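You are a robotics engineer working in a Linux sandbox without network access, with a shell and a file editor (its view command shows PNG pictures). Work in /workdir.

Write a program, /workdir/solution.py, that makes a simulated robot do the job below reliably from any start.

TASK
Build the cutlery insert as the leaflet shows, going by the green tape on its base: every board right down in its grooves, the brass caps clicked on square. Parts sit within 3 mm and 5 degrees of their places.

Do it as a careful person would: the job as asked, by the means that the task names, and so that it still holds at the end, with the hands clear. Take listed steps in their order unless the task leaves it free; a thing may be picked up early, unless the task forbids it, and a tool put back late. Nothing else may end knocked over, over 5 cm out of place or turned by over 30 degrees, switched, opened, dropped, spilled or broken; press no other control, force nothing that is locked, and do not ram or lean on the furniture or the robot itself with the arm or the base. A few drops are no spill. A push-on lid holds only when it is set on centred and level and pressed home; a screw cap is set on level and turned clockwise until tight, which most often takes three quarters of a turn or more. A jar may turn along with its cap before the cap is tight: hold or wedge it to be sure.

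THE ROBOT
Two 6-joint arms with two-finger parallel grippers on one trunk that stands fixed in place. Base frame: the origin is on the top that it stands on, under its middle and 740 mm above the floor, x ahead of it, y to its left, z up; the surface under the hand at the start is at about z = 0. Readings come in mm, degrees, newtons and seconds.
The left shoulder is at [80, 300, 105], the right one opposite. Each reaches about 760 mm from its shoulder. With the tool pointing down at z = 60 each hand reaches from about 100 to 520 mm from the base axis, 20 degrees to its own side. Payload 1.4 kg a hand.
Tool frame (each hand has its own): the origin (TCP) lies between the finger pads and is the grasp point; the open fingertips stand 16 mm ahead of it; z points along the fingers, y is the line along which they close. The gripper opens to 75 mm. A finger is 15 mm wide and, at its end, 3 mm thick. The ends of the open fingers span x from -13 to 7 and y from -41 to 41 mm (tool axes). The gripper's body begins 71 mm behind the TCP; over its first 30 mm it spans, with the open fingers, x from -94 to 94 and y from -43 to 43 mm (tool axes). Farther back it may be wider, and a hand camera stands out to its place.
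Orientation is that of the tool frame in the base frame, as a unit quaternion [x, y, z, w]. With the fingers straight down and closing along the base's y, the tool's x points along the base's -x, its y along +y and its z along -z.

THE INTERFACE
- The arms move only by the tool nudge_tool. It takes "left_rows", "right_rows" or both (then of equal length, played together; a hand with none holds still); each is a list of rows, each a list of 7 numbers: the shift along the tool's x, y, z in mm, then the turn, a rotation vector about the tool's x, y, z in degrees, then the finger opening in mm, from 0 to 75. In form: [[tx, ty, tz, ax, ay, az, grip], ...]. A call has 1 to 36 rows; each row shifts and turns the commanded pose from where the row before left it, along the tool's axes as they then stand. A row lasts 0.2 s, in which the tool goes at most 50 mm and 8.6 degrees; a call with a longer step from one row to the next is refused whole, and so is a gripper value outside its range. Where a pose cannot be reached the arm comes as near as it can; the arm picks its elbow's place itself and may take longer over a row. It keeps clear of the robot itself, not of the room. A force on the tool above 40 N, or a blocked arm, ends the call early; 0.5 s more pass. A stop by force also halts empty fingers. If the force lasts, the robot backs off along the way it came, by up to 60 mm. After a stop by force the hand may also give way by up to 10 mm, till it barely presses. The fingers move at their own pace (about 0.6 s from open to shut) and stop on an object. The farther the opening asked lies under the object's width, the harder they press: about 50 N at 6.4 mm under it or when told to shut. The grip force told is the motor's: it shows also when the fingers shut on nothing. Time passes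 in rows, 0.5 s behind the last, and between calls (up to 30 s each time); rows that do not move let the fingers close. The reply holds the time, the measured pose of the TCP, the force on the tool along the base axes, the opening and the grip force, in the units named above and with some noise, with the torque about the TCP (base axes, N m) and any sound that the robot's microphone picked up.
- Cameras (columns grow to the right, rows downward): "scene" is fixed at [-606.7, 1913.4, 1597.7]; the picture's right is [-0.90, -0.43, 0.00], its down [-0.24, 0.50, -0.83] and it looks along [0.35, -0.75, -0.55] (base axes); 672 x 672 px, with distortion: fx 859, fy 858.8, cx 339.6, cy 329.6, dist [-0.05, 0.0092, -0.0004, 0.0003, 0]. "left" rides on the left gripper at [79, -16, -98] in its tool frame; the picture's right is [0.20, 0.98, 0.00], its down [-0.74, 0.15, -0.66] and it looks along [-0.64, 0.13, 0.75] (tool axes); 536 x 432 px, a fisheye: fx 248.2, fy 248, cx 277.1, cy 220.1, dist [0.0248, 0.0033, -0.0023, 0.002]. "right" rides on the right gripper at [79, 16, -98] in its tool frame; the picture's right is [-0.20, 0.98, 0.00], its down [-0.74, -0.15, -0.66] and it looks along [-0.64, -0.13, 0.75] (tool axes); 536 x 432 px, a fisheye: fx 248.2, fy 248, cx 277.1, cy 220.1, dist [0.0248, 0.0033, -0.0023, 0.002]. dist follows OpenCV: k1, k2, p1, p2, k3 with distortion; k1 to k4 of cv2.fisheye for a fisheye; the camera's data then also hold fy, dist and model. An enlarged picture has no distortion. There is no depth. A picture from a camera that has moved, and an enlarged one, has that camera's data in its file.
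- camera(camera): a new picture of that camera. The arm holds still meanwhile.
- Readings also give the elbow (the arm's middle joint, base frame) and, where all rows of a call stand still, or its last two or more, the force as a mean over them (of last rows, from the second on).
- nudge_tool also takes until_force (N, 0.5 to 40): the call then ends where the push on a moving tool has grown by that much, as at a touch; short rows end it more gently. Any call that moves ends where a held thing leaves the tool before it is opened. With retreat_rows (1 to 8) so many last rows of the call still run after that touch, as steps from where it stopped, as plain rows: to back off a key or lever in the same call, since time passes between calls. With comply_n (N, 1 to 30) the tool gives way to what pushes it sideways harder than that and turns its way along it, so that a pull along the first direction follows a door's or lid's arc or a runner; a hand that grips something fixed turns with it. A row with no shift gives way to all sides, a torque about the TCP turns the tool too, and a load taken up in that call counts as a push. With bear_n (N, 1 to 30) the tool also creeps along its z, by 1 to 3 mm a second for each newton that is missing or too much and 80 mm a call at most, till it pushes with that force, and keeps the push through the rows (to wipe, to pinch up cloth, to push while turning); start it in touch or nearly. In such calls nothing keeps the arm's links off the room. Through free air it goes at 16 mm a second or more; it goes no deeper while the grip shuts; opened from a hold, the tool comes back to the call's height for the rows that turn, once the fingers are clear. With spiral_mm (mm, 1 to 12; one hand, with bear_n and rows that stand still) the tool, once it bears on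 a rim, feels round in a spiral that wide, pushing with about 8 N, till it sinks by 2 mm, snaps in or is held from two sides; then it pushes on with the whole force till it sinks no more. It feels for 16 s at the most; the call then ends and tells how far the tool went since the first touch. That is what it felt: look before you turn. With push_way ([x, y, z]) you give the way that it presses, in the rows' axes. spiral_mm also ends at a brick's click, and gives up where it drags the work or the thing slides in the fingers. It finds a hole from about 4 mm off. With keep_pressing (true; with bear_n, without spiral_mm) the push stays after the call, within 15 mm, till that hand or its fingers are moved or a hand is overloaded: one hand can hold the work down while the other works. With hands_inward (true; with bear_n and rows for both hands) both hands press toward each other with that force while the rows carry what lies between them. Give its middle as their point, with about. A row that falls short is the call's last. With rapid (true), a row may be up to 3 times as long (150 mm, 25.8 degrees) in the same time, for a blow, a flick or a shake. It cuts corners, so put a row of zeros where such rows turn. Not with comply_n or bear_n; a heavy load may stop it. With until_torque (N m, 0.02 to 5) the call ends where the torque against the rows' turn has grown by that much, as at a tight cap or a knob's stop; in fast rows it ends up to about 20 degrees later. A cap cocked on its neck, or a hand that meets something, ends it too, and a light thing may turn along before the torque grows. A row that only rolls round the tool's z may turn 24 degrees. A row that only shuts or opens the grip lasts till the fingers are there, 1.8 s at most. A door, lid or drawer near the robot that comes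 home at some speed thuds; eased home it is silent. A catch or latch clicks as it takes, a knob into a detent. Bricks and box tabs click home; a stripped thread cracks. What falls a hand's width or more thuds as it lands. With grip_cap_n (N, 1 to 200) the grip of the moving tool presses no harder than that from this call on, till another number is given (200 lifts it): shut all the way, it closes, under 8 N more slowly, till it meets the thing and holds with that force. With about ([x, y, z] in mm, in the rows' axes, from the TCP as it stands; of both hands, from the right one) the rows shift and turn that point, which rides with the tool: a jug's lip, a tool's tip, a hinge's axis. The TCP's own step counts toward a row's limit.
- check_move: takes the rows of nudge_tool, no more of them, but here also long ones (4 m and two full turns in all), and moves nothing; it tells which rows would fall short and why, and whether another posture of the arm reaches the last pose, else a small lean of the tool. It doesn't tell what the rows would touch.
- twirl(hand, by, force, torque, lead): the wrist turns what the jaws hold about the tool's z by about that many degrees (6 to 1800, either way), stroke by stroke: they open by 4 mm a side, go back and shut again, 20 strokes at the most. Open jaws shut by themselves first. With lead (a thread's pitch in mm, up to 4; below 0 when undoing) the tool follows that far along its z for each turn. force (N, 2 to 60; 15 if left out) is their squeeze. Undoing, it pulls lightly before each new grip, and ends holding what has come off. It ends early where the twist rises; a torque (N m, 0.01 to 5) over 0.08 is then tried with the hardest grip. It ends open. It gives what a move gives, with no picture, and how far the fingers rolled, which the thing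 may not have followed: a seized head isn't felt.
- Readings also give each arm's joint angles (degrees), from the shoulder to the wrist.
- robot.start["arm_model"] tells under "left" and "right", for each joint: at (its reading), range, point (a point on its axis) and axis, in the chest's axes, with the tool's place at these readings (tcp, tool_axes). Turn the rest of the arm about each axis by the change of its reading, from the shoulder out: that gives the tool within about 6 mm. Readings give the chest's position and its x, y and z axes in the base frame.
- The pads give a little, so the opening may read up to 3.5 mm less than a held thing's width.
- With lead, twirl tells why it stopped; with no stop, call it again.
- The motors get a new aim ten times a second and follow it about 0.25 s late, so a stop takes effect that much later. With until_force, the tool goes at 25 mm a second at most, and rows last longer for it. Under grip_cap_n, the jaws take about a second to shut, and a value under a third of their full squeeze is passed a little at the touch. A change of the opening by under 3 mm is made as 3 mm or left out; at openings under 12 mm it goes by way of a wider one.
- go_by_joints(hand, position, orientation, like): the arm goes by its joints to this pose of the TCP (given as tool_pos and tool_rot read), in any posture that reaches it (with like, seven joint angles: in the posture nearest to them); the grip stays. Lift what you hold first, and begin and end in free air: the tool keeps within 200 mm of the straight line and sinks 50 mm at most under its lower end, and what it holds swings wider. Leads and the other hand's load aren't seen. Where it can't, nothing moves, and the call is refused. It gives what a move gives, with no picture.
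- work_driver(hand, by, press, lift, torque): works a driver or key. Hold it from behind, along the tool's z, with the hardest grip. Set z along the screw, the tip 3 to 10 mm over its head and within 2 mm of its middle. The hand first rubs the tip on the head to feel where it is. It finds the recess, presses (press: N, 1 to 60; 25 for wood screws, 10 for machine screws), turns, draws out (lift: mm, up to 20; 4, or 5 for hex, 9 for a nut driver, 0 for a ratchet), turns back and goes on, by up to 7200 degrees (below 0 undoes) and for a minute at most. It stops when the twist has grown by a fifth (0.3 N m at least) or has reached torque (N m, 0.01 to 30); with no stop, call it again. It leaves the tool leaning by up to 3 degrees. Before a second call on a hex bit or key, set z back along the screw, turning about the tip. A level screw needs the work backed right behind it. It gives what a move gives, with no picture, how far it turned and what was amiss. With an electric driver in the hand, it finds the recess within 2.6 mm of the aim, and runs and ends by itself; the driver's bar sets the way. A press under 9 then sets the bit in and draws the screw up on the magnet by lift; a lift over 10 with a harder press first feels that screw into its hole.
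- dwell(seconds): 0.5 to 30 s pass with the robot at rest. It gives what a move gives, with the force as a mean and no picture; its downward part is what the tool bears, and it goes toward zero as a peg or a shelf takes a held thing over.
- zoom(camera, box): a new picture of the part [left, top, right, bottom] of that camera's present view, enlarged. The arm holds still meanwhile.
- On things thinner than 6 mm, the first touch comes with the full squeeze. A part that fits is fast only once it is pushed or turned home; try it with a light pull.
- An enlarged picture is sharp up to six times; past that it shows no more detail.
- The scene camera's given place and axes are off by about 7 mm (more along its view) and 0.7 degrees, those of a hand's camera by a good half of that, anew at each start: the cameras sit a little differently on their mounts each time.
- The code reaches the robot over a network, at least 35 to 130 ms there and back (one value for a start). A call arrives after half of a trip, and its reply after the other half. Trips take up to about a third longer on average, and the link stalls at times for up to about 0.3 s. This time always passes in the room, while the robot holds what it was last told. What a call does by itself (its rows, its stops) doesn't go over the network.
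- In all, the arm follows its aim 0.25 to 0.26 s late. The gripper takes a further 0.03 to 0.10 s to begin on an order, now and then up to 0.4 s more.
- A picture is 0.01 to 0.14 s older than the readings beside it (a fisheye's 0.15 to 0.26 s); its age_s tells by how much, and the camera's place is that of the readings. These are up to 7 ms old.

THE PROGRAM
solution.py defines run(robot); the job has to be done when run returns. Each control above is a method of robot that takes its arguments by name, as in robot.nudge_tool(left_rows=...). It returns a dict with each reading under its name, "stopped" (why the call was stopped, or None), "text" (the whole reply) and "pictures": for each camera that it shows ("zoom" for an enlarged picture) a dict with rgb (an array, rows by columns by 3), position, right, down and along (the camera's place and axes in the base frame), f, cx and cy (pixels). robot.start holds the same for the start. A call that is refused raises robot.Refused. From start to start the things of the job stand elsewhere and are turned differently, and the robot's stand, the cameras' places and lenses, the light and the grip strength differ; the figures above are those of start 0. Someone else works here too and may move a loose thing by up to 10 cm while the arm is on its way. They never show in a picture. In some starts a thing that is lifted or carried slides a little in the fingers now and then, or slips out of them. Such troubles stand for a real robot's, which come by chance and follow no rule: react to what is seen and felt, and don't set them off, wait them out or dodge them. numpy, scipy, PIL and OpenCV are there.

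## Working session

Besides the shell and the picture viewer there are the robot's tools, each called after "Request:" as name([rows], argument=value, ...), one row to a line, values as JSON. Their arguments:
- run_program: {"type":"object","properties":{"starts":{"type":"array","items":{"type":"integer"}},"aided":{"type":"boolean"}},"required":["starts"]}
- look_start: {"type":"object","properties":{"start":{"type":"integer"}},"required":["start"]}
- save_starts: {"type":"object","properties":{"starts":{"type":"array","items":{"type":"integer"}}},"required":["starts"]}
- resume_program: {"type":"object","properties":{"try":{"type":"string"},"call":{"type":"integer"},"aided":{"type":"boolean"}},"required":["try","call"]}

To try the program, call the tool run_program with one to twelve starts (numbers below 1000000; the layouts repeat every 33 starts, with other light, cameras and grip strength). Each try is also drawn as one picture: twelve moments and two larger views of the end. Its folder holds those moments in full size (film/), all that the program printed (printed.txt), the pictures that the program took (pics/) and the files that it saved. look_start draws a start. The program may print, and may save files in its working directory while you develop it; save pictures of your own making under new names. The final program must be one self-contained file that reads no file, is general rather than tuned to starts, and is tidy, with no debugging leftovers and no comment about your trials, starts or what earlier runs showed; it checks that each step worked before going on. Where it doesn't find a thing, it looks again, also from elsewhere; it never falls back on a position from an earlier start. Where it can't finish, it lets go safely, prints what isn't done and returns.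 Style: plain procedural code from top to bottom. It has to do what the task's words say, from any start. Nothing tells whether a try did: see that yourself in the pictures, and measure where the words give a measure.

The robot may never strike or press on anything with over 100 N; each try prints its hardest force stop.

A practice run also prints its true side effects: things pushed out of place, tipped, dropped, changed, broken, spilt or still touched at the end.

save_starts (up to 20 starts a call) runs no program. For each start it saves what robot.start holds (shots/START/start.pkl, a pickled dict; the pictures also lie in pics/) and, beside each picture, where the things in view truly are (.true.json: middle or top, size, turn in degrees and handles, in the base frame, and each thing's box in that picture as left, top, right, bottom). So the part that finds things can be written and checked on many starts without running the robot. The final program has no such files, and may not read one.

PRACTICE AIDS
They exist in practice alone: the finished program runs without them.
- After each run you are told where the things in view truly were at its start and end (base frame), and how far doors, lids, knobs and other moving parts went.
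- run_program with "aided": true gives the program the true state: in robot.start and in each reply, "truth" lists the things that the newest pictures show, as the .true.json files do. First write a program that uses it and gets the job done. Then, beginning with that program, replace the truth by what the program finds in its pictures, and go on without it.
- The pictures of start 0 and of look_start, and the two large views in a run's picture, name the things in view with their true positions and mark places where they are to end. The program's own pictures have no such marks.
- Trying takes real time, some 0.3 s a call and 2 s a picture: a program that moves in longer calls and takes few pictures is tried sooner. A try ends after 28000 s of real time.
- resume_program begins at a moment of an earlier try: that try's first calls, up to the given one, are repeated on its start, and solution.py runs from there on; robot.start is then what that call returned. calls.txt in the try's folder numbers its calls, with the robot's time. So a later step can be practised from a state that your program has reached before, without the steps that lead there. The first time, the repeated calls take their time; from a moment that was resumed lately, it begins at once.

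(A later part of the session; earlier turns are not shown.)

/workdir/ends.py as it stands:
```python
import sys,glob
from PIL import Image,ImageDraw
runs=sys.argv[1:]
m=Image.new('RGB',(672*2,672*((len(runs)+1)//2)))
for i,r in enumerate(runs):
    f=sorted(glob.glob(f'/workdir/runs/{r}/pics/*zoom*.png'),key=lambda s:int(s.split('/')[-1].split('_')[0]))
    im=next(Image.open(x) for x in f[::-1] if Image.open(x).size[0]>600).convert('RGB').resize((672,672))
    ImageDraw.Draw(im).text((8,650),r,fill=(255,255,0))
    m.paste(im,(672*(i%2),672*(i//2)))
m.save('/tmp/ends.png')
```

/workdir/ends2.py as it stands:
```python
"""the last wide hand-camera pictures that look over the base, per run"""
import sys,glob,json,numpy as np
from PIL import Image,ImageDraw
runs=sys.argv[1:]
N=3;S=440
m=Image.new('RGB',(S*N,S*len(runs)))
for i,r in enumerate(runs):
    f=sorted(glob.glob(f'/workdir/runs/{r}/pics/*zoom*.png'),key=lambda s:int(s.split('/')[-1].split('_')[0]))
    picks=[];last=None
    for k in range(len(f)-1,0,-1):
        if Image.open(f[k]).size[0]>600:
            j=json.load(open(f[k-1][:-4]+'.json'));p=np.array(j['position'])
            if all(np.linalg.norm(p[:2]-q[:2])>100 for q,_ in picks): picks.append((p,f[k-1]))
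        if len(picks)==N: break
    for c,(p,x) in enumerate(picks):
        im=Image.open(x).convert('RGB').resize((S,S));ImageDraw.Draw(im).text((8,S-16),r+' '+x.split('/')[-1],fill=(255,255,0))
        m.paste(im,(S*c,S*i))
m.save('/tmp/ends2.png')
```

Request:
run_program(starts=[30,31,32,58,60,34], aided=false)

```text
start 30: the program ran to its end; ended at 1588 s after 1029 calls; force stops 0; side effects: none; picture: runs/045_start30/film.png
truly, at the start (base frame, mm): long oak wall middle [365.0, 312.0, 29.0], turned 0.0 degrees; short oak wall middle [320.0, 398.0, 29.0], turned 0.0 degrees; long oak wall middle [365.0, 355.0, 29.0], turned 0.0 degrees; short oak wall middle [320.0, 441.0, 29.0], turned 0.0 degrees; walnut divider middle [234.0, 516.0, 23.0], turned 162.0 degrees; walnut divider middle [267.0, -459.0, 23.0], turned 11.0 degrees; walnut divider middle [320.0, -255.0, 27.0], turned 0.0 degrees; beech slat middle [210.0, -345.0, 27.0], turned -90.0 degrees; beech slat middle [254.0, -345.0, 27.0], turned -90.0 degrees; beech slat middle [298.0, -345.0, 27.0], turned -90.0 degrees; beech slat middle [342.0, -345.0, 27.0], turned -90.0 degrees; beech slat middle [386.0, -345.0, 27.0], turned -90.0 degrees; beech slat middle [430.0, -345.0, 27.0], turned -90.0 degrees; beech slat middle [474.0, -345.0, 27.0], turned -90.0 degrees; brass corner cap middle [540.0, 479.0, 6.0], turned 146.0 degrees; brass corner cap middle [390.0, 542.0, 6.0], turned 118.0 degrees
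truly, at the end (base frame, mm): long oak wall middle [211.0, 50.0, 33.0], turned -90.0 degrees; short oak wall middle [340.0, 238.0, 33.0], turned -180.0 degrees; long oak wall middle [468.0, 50.0, 33.0], turned 90.0 degrees; short oak wall middle [340.0, -138.0, 33.0], turned 0.0 degrees; walnut divider middle [340.0, 144.0, 31.0], turned 180.0 degrees; walnut divider middle [340.0, 51.0, 31.0], turned 0.0 degrees; walnut divider middle [340.0, -44.0, 31.0], turned 0.0 degrees; beech slat middle [280.0, 3.0, 31.0], turned 90.0 degrees; beech slat middle [280.0, -92.0, 31.0], turned 90.0 degrees; beech slat middle [340.0, -91.0, 31.0], turned 90.0 degrees; beech slat middle [400.0, 192.0, 31.0], turned 90.0 degrees; brass corner cap middle [468.0, 238.0, 65.0], turned 91.0 degrees; brass corner cap middle [212.0, 238.0, 65.0], turned -90.0 degrees; brass corner cap middle [212.0, -138.0, 65.0], turned 0.0 degrees; brass corner cap middle [468.0, -138.0, 65.0], turned -89.0 degrees
stopped in row 10 (left hand): the held thing left the tool; the commanded pose is now the measured one
a cap is no longer to be seen below the fingers
a cap is not where it was
the insert is built

start 31: the program ran to its end; ended at 1300 s after 910 calls; force stops 0; side effects: none; picture: runs/045_start31/film.png
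truly, at the start (base frame, mm): long oak wall middle [365.0, 12.0, 29.0], turned 0.0 degrees; short oak wall middle [320.0, 98.0, 29.0], turned 0.0 degrees; long oak wall middle [365.0, 55.0, 29.0], turned 0.0 degrees; short oak wall middle [320.0, 141.0, 29.0], turned 0.0 degrees; walnut divider middle [341.0, 199.0, 25.0], turned 8.0 degrees; walnut divider middle [59.0, -523.0, 23.0], turned -40.0 degrees; walnut divider middle [320.0, -555.0, 27.0], turned 0.0 degrees; beech slat middle [210.0, -645.0, 27.0], turned -90.0 degrees; beech slat middle [254.0, -645.0, 27.0], turned -90.0 degrees; beech slat middle [298.0, -645.0, 27.0], turned -90.0 degrees; beech slat middle [342.0, -645.0, 27.0], turned -90.0 degrees; beech slat middle [386.0, -645.0, 27.0], turned -90.0 degrees; beech slat middle [430.0, -645.0, 27.0], turned -90.0 degrees; beech slat middle [474.0, -645.0, 27.0], turned -90.0 degrees; brass corner cap middle [505.0, 112.0, 6.0], turned -147.0 degrees; brass corner cap middle [500.0, 236.0, 6.0], turned -170.0 degrees
truly, at the end (base frame, mm): long oak wall middle [211.0, -250.0, 33.0], turned -90.0 degrees; short oak wall middle [339.0, -438.0, 33.0], turned 0.0 degrees; long oak wall middle [468.0, -250.0, 33.0], turned 90.0 degrees; short oak wall middle [339.0, -62.0, 33.0], turned 180.0 degrees; walnut divider middle [339.0, -156.0, 31.0], turned 0.0 degrees; walnut divider middle [339.0, -250.0, 31.0], turned 0.0 degrees; walnut divider middle [339.0, -344.0, 31.0], turned 0.0 degrees; beech slat middle [279.0, -296.0, 31.0], turned 90.0 degrees; beech slat middle [279.0, -391.0, 31.0], turned -90.0 degrees; beech slat middle [399.0, -297.0, 31.0], turned 90.0 degrees; beech slat middle [400.0, -392.0, 31.0], turned -90.0 degrees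; beech slat middle [400.0, -203.0, 31.0], turned 90.0 degrees; beech slat middle [399.0, -109.0, 31.0], turned 90.0 degrees; beech slat middle [339.0, -390.0, 31.0], turned -90.0 degrees; brass corner cap middle [212.0, -62.0, 65.0], turned 179.0 degrees; brass corner cap middle [468.0, -62.0, 65.0], turned 180.0 degrees
a cap is no longer to be seen below the fingers
a cap is not where it was
the insert is built

start 32: the program ran to its end; ended at 1773 s after 1106 calls; force stops 0; side effects: none; picture: runs/045_start32/film.png
truly, at the start (base frame, mm): long oak wall middle [365.0, 312.0, 29.0], turned 0.0 degrees; short oak wall middle [320.0, 398.0, 29.0], turned 0.0 degrees; long oak wall middle [365.0, 355.0, 29.0], turned 0.0 degrees; short oak wall middle [320.0, 441.0, 29.0], turned 0.0 degrees; walnut divider middle [356.0, 586.0, 23.0], turned -156.0 degrees; walnut divider middle [235.0, -211.0, 27.0], turned -3.0 degrees; walnut divider middle [320.0, -255.0, 27.0], turned 0.0 degrees; beech slat middle [210.0, -345.0, 27.0], turned -90.0 degrees; beech slat middle [254.0, -345.0, 27.0], turned -90.0 degrees; beech slat middle [298.0, -345.0, 27.0], turned -90.0 degrees; beech slat middle [342.0, -345.0, 27.0], turned -90.0 degrees; beech slat middle [386.0, -345.0, 27.0], turned -90.0 degrees; beech slat middle [430.0, -345.0, 27.0], turned -90.0 degrees; beech slat middle [474.0, -345.0, 27.0], turned -90.0 degrees; brass corner cap middle [616.0, 391.0, 6.0], turned -157.0 degrees; brass corner cap middle [547.0, 510.0, 6.0], turned 9.0 degrees
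truly, at the end (base frame, mm): long oak wall middle [212.0, 49.0, 33.0], turned -90.0 degrees; short oak wall middle [340.0, 238.0, 33.0], turned -180.0 degrees; long oak wall middle [468.0, 49.0, 33.0], turned 90.0 degrees; short oak wall middle [340.0, -139.0, 33.0], turned 0.0 degrees; walnut divider middle [339.0, 143.0, 31.0], turned 180.0 degrees; walnut divider middle [340.0, -45.0, 31.0], turned 0.0 degrees; walnut divider middle [340.0, 49.0, 31.0], turned 0.0 degrees; beech slat middle [399.0, 190.0, 31.0], turned 90.0 degrees; beech slat middle [400.0, 2.0, 31.0], turned 90.0 degrees; beech slat middle [400.0, -91.0, 31.0], turned 90.0 degrees; beech slat middle [280.0, -92.0, 31.0], turned 90.0 degrees; beech slat middle [280.0, 2.0, 31.0], turned 90.0 degrees; beech slat middle [340.0, -92.0, 31.0], turned 90.0 degrees; beech slat middle [400.0, 96.0, 31.0], turned 90.0 degrees; brass corner cap middle [468.0, 238.0, 65.0], turned 179.0 degrees; brass corner cap middle [212.0, 238.0, 65.0], turned -90.0 degrees
stopped in row 5 (left hand): the held thing left the tool; the commanded pose is now the measured one
stopped in row 5 (left hand): the held thing left the tool; the commanded pose is now the measured one
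the insert is built

start 58: the program ran to its end; ended at 1584 s after 1047 calls; force stops 0; side effects: none; picture: runs/045_start58/film.png
truly, at the start (base frame, mm): long oak wall middle [365.0, 312.0, 29.0], turned 0.0 degrees; short oak wall middle [320.0, 398.0, 29.0], turned 0.0 degrees; long oak wall middle [365.0, 355.0, 29.0], turned 0.0 degrees; short oak wall middle [320.0, 441.0, 29.0], turned 0.0 degrees; walnut divider middle [320.0, 484.0, 27.0], turned 0.0 degrees; walnut divider middle [320.0, -212.0, 27.0], turned 0.0 degrees; walnut divider middle [320.0, -255.0, 27.0], turned 0.0 degrees; beech slat middle [210.0, -345.0, 27.0], turned -90.0 degrees; beech slat middle [254.0, -345.0, 27.0], turned -90.0 degrees; beech slat middle [298.0, -345.0, 27.0], turned -90.0 degrees; beech slat middle [342.0, -345.0, 27.0], turned -90.0 degrees; beech slat middle [386.0, -345.0, 27.0], turned -90.0 degrees; beech slat middle [430.0, -345.0, 27.0], turned -90.0 degrees; beech slat middle [474.0, -345.0, 27.0], turned -90.0 degrees; brass corner cap middle [558.0, 474.0, 6.0], turned 136.0 degrees; brass corner cap middle [469.0, 559.0, 6.0], turned -92.0 degrees
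truly, at the end (base frame, mm): long oak wall middle [468.0, 51.0, 33.0], turned 90.0 degrees; short oak wall middle [340.0, -138.0, 33.0], turned 0.0 degrees; long oak wall middle [212.0, 50.0, 33.0], turned -90.0 degrees; short oak wall middle [340.0, 238.0, 33.0], turned -180.0 degrees; walnut divider middle [340.0, 145.0, 31.0], turned 0.0 degrees; walnut divider middle [340.0, -43.0, 31.0], turned 0.0 degrees; walnut divider middle [339.0, 50.0, 31.0], turned 0.0 degrees; beech slat middle [280.0, -90.0, 31.0], turned 90.0 degrees; beech slat middle [340.0, -92.0, 31.0], turned 90.0 degrees; beech slat middle [400.0, 192.0, 31.0], turned 90.0 degrees; beech slat middle [280.0, 3.0, 31.0], turned 90.0 degrees; beech slat middle [400.0, -91.0, 31.0], turned 90.0 degrees; beech slat middle [400.0, 3.0, 31.0], turned 90.0 degrees; brass corner cap middle [468.0, 238.0, 65.0], turned 90.0 degrees; brass corner cap middle [212.0, 238.0, 65.0], turned -180.0 degrees; brass corner cap middle [468.0, -138.0, 65.0], turned 1.0 degrees
stopped in row 8 (left hand): the held thing left the tool; the commanded pose is now the measured one
stopped in row 5 (left hand): the held thing left the tool; the commanded pose is now the measured one
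the insert is built

start 60: the program ran to its end; ended at 1442 s after 1085 calls; force stops 0; side effects: none; picture: runs/045_start60/film.png
truly, at the start (base frame, mm): long oak wall middle [365.0, 412.0, 29.0], turned 0.0 degrees; short oak wall middle [320.0, 498.0, 29.0], turned 0.0 degrees; long oak wall middle [365.0, 455.0, 29.0], turned 0.0 degrees; short oak wall middle [320.0, 541.0, 29.0], turned 0.0 degrees; walnut divider middle [404.0, 610.0, 23.0], turned 5.0 degrees; walnut divider middle [320.0, -112.0, 27.0], turned 0.0 degrees; walnut divider middle [292.0, -154.0, 27.0], turned -180.0 degrees; beech slat middle [210.0, -245.0, 27.0], turned -90.0 degrees; beech slat middle [254.0, -245.0, 27.0], turned -90.0 degrees; beech slat middle [298.0, -245.0, 27.0], turned -90.0 degrees; beech slat middle [342.0, -245.0, 27.0], turned -90.0 degrees; beech slat middle [386.0, -245.0, 27.0], turned -90.0 degrees; beech slat middle [430.0, -245.0, 27.0], turned -90.0 degrees; beech slat middle [474.0, -245.0, 27.0], turned -90.0 degrees; brass corner cap middle [601.0, 568.0, 6.0], turned -152.0 degrees; brass corner cap middle [442.0, 663.0, 6.0], turned 171.0 degrees
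truly, at the end (base frame, mm): long oak wall middle [468.0, 151.0, 33.0], turned 90.0 degrees; short oak wall middle [340.0, 339.0, 33.0], turned 180.0 degrees; long oak wall middle [211.0, 151.0, 33.0], turned -90.0 degrees; short oak wall middle [340.0, -38.0, 33.0], turned 0.0 degrees; walnut divider middle [340.0, 245.0, 31.0], turned 0.0 degrees; walnut divider middle [340.0, 151.0, 31.0], turned 0.0 degrees; walnut divider middle [340.0, 57.0, 31.0], turned 180.0 degrees; beech slat middle [400.0, 197.0, 31.0], turned -90.0 degrees; beech slat middle [400.0, 291.0, 31.0], turned -90.0 degrees; beech slat middle [340.0, 10.0, 31.0], turned -90.0 degrees; beech slat middle [400.0, 104.0, 31.0], turned -90.0 degrees; beech slat middle [280.0, 11.0, 31.0], turned -90.0 degrees; beech slat middle [400.0, 9.0, 31.0], turned -90.0 degrees; beech slat middle [280.0, 104.0, 31.0], turned -90.0 degrees; brass corner cap middle [468.0, 338.0, 65.0], turned -180.0 degrees; brass corner cap middle [212.0, 339.0, 65.0], turned 180.0 degrees
a long wall stands otherwise than was planned for
a long wall stands otherwise than was planned for
a short wall does not go into its place
the insert is built

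start 34: the program ran to its end; ended at 2281 s after 1235 calls; force stops 0; side effects: none; picture: runs/045_start34/film.png
truly, at the start (base frame, mm): long oak wall middle [365.0, 312.0, 29.0], turned 0.0 degrees; short oak wall middle [320.0, 398.0, 29.0], turned 0.0 degrees; long oak wall middle [365.0, 355.0, 29.0], turned 0.0 degrees; short oak wall middle [320.0, 441.0, 29.0], turned 0.0 degrees; walnut divider middle [248.0, 552.0, 23.0], turned 150.0 degrees; walnut divider middle [108.0, 33.0, 23.0], turned 75.0 degrees; walnut divider middle [320.0, -255.0, 27.0], turned 0.0 degrees; beech slat middle [210.0, -345.0, 27.0], turned -90.0 degrees; beech slat middle [254.0, -345.0, 27.0], turned -90.0 degrees; beech slat middle [298.0, -345.0, 27.0], turned -90.0 degrees; beech slat middle [342.0, -345.0, 27.0], turned -90.0 degrees; beech slat middle [386.0, -345.0, 27.0], turned -90.0 degrees; beech slat middle [430.0, -345.0, 27.0], turned -90.0 degrees; beech slat middle [474.0, -345.0, 27.0], turned -90.0 degrees; brass corner cap middle [492.0, 435.0, 6.0], turned -113.0 degrees; brass corner cap middle [516.0, 523.0, 6.0], turned 34.0 degrees
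truly, at the end (base frame, mm): long oak wall middle [212.0, 49.0, 33.0], turned -90.0 degrees; short oak wall middle [341.0, 238.0, 33.0], turned -180.0 degrees; long oak wall middle [468.0, 49.0, 33.0], turned 90.0 degrees; short oak wall middle [340.0, -139.0, 33.0], turned 0.0 degrees; walnut divider middle [341.0, 144.0, 31.0], turned -180.0 degrees; walnut divider middle [341.0, 49.0, 31.0], turned 180.0 degrees; walnut divider middle [340.0, -45.0, 31.0], turned 0.0 degrees; beech slat middle [400.0, -92.0, 31.0], turned 90.0 degrees; beech slat middle [280.0, -92.0, 31.0], turned 90.0 degrees; beech slat middle [340.0, -92.0, 31.0], turned 90.0 degrees; beech slat middle [281.0, 3.0, 31.0], turned 90.0 degrees; beech slat middle [401.0, 96.0, 31.0], turned 90.0 degrees; beech slat middle [401.0, 2.0, 31.0], turned 90.0 degrees; beech slat middle [401.0, 190.0, 31.0], turned -90.0 degrees; brass corner cap middle [212.0, -138.0, 65.0], turned -180.0 degrees; brass corner cap middle [468.0, 238.0, 65.0], turned 0.0 degrees
a long wall is not where it was
stopped in row 7 (left hand): the held thing left the tool; the commanded pose is now the measured one
stopped in row 13 (left hand): the held thing left the tool; the commanded pose is now the measured one
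stopped in row 17 (right hand): the held thing left the tool; the commanded pose is now the measured one
a cap is no longer to be seen below the fingers
a cap is not where it was
a cap has turned too far in the fingers
the insert is built
```

```bash
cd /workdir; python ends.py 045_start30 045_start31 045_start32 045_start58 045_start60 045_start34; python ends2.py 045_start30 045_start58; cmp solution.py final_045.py
```

```text
(no output)
```

View /tmp/ends.png

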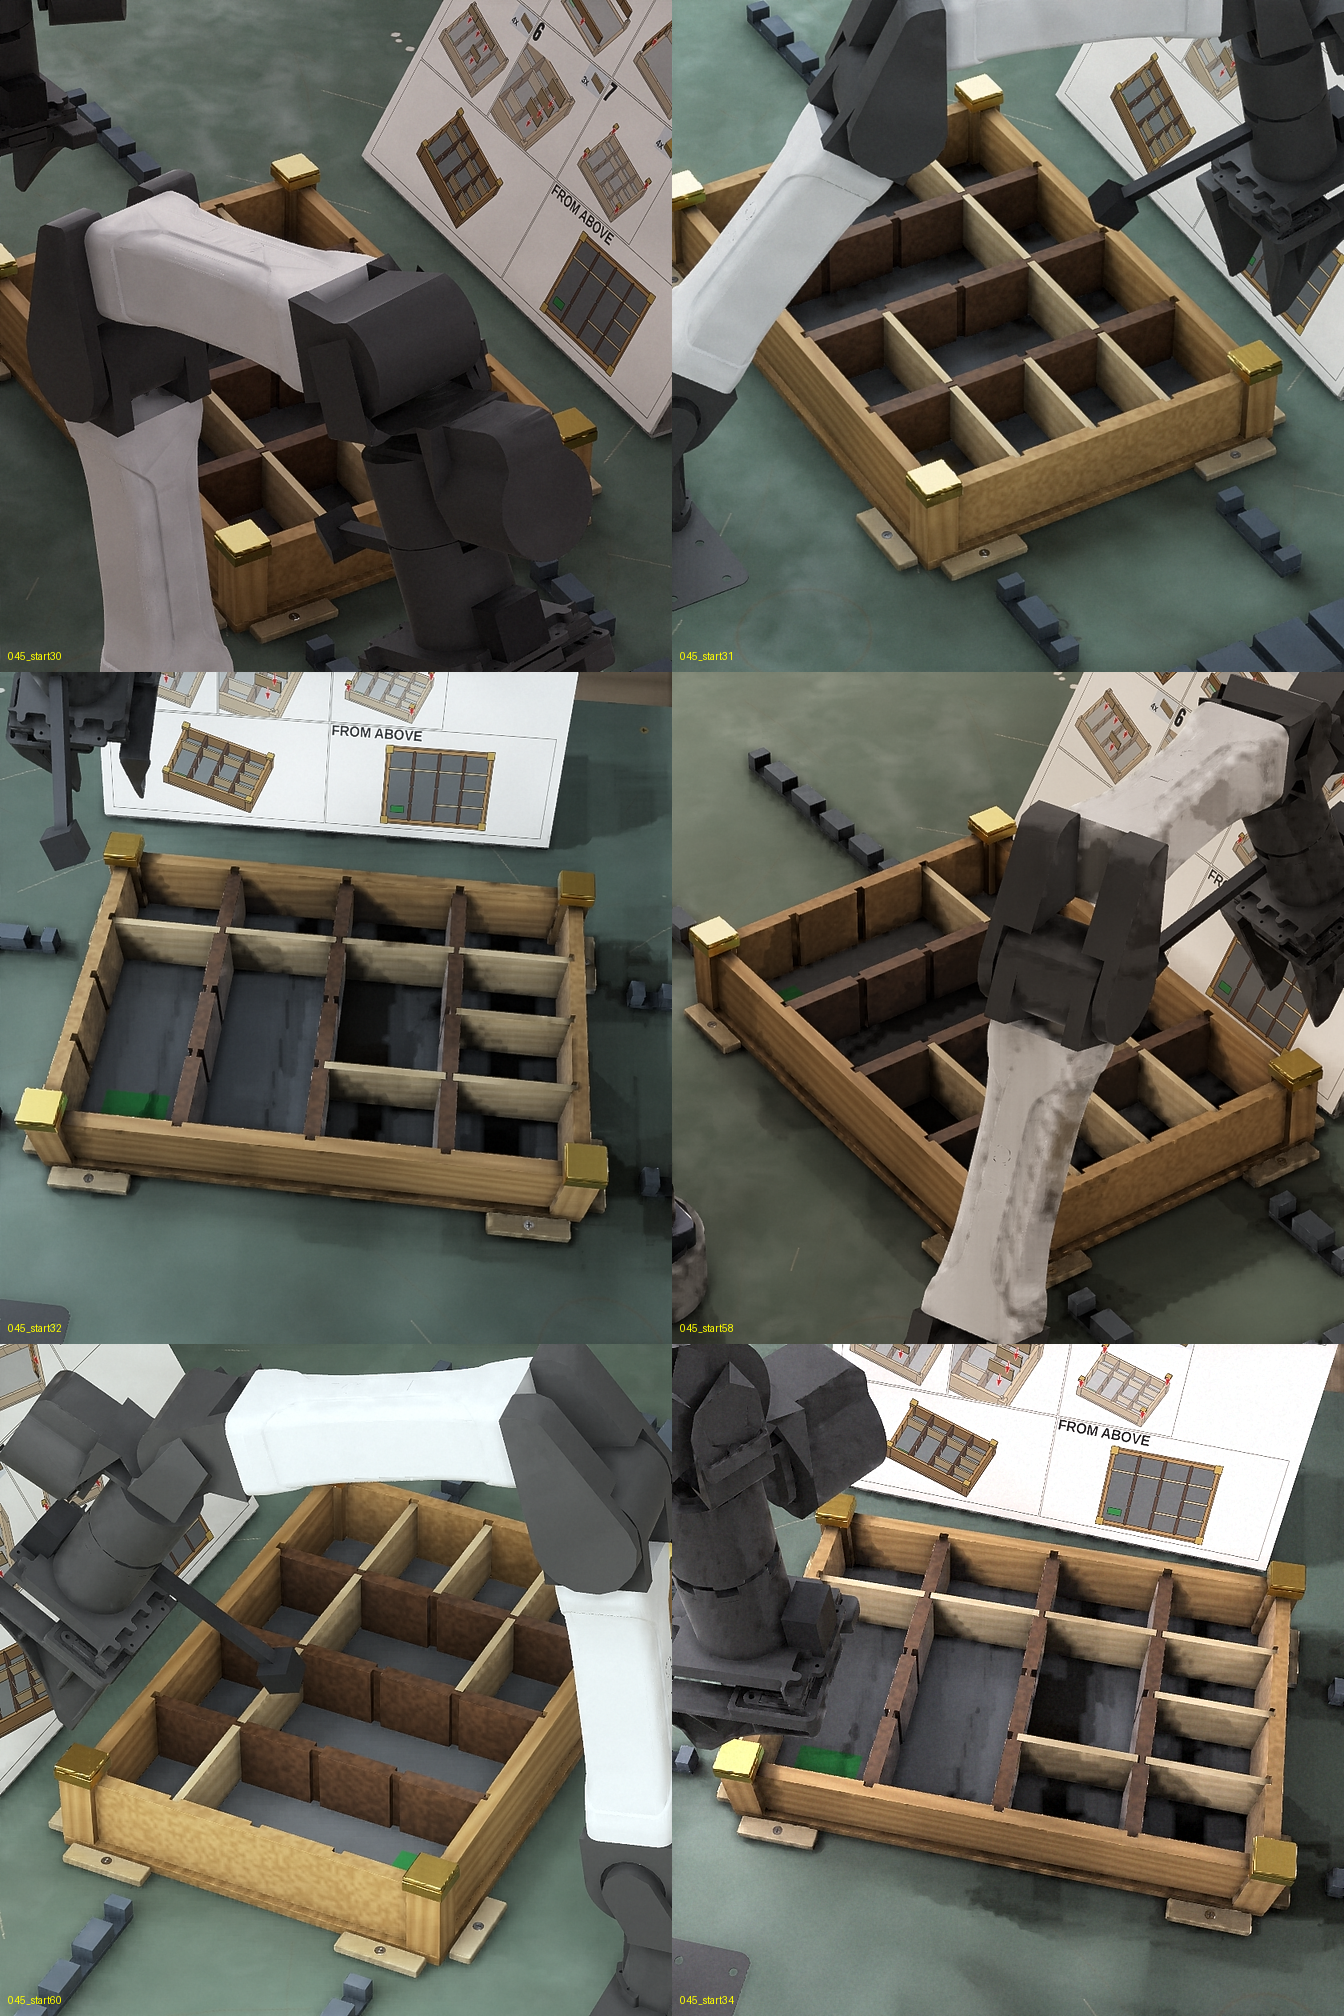

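```bash
cd /workdir && cmp solution.py final_045.py && echo same && cat ends2.py && ls
```

```text
same
"""the last wide hand-camera pictures that look over the base, per run"""
import sys,glob,json,numpy as np
from PIL import Image,ImageDraw
runs=sys.argv[1:]
N=3;S=440
m=Image.new('RGB',(S*N,S*len(runs)))
for i,r in enumerate(runs):
    f=sorted(glob.glob(f'/workdir/runs/{r}/pics/*zoom*.png'),key=lambda s:int(s.split('/')[-1].split('_')[0]))
    picks=[];last=None
    for k in range(len(f)-1,0,-1):
        if Image.open(f[k]).size[0]>600:
            j=json.load(open(f[k-1][:-4]+'.json'));p=np.array(j['position'])
            if all(np.linalg.norm(p[:2]-q[:2])>100 for q,_ in picks): picks.append((p,f[k-1]))
        if len(picks)==N: break
    for c,(p,x) in enumerate(picks):
        im=Image.open(x).convert('RGB').resize((S,S));ImageDraw.Draw(im).text((8,S-16),r+' '+x.split('/')[-1],fill=(255,255,0))
        m.paste(im,(S*c,S*i))
m.save('/tmp/ends2.png')
__pycache__
bench.py
build.sh
ck
dev.py
dry.py
edit.py
ends.py
ends2.py
final.py
final_032.py
final_034.py
final_039.py
final_043.py
final_045.py
lg.sh
lib.py
main.py
mont.py
pics
runs
seq.py
shots
sm.sh
sol_drop.py
sol_full.py
solution.py
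src
src_017
src_021
src_024
src_027
src_031
src_032
src_034
src_039
src_043
src_045
start0
strip.py
vis.py
```

View /tmp/ends2.png

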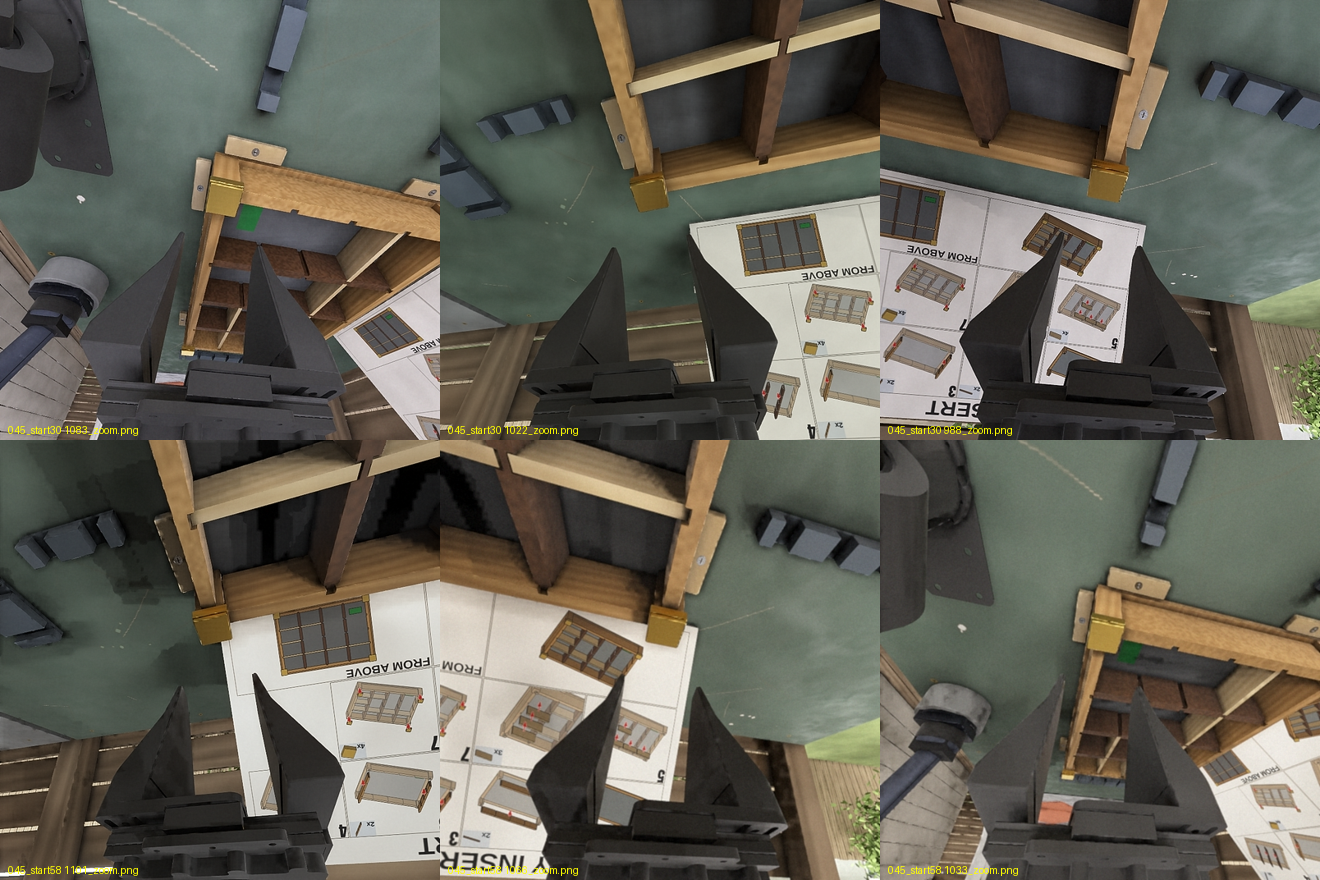

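```bash
cd /workdir && python ends2.py 045_start60 && ls runs | tail -20 && for s in 30 31 32 58 60 34; do echo "== $s"; tail -n 3 runs/045_start$s/printed.txt; done
```

```text
041_start38
041_start51
042_start39
042_start44
043_start20
043_start21
043_start22
043_start23
044_start24
044_start25
044_start26
044_start27
044_start28
044_start29
045_start30
045_start31
045_start32
045_start34
045_start58
045_start60
== 30
a cap is no longer to be seen below the fingers
a cap is not where it was
the insert is built
== 31
a cap is no longer to be seen below the fingers
a cap is not where it was
the insert is built
== 32
stopped in row 5 (left hand): the held thing left the tool; the commanded pose is now the measured one
stopped in row 5 (left hand): the held thing left the tool; the commanded pose is now the measured one
the insert is built
== 58
stopped in row 8 (left hand): the held thing left the tool; the commanded pose is now the measured one
stopped in row 5 (left hand): the held thing left the tool; the commanded pose is now the measured one
the insert is built
== 60
a long wall stands otherwise than was planned for
a short wall does not go into its place
the insert is built
== 34
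a cap is not where it was
a cap has turned too far in the fingers
the insert is built
```

View /tmp/ends2.png

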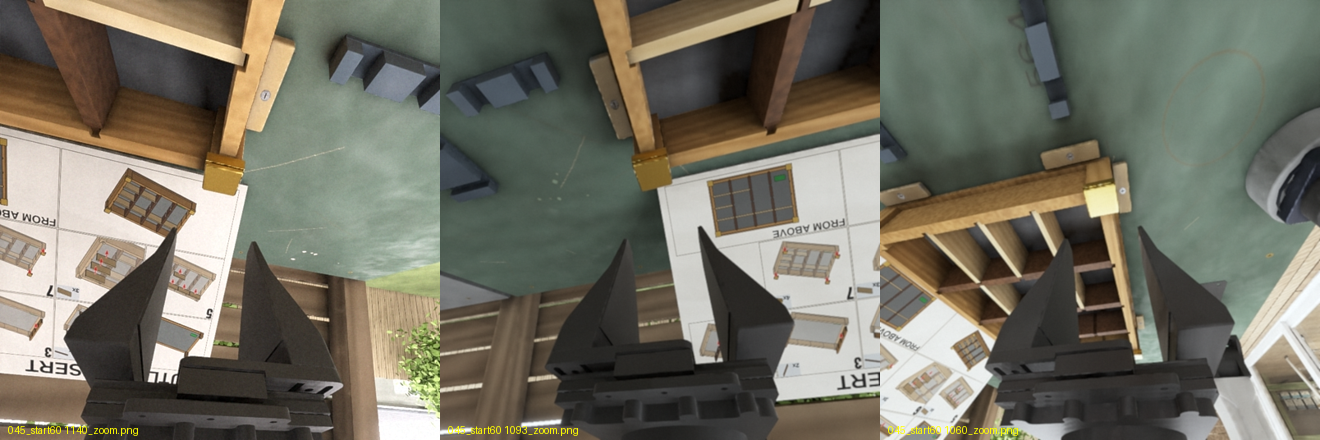

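```bash
cd /workdir && python - <<'E'
import json,glob
for r,ns in (('045_start60',(1140,1093,1060)),('045_start58',(1101,1066,1033))):
    for n in ns:
        for f in glob.glob(f'runs/{r}/pics/{n}_zoom.json'):
            j=json.load(open(f)); print(r,n,[round(v) for v in j['position']],[round(v,2) for v in j['along']])
E
python -m py_compile solution.py && grep -nE "open\(|truth|pickle|imwrite|\.save\(|^import|^from" solution.py; cmp solution.py final_045.py && echo unchanged
```

```text
045_start60 1140 [339, 321, 178] [0.93, 0.14, -0.35]
045_start60 1093 [351, -18, 204] [0.9, -0.12, -0.41]
045_start60 1060 [191, -123, 226] [0.14, 0.73, -0.66]
045_start58 1101 [354, -121, 199] [0.88, -0.15, -0.46]
045_start58 1066 [359, 235, 200] [0.85, 0.06, -0.52]
045_start58 1033 [205, 342, 217] [0.05, -0.81, -0.58]
7:import itertools
8:from types import SimpleNamespace
10:import cv2
11:import numpy as np
12:from numpy.linalg import inv, norm
13:from scipy import ndimage
14:from scipy.optimize import linear_sum_assignment
15:from scipy.spatial.transform import Rotation
unchanged
```

```bash
cd /workdir && sed 's/^N=3;S=440/N=4;S=440/' ends2.py > /tmp/e4.py && python /tmp/e4.py 045_start58
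```

```text
(no output)
```

View /tmp/ends2.png

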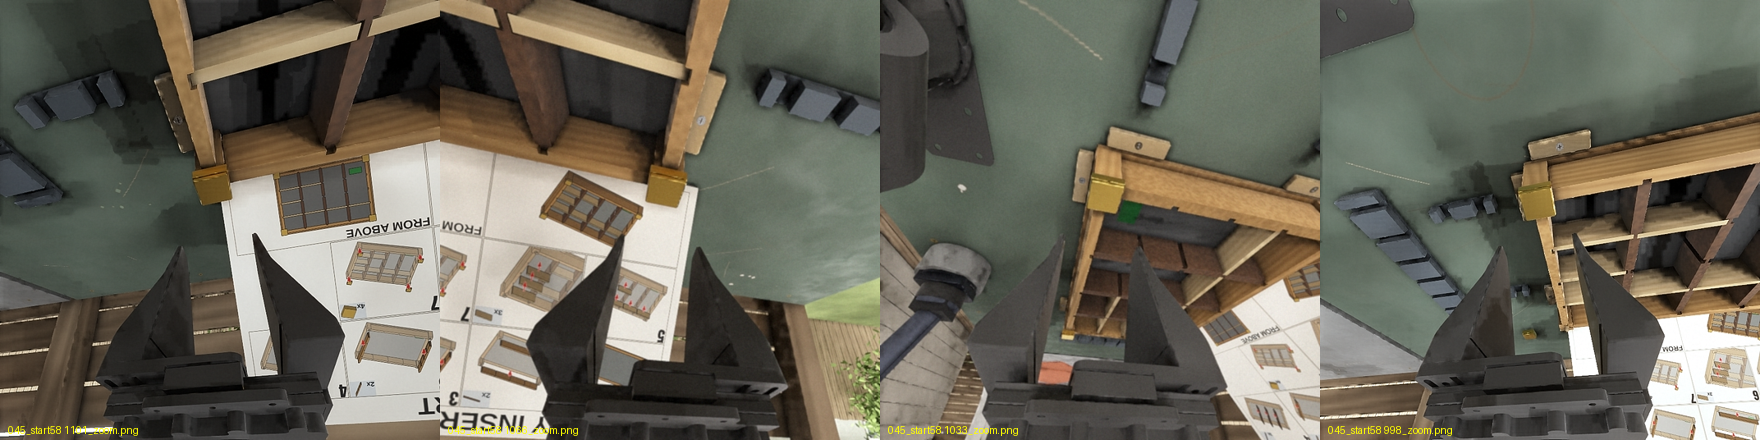

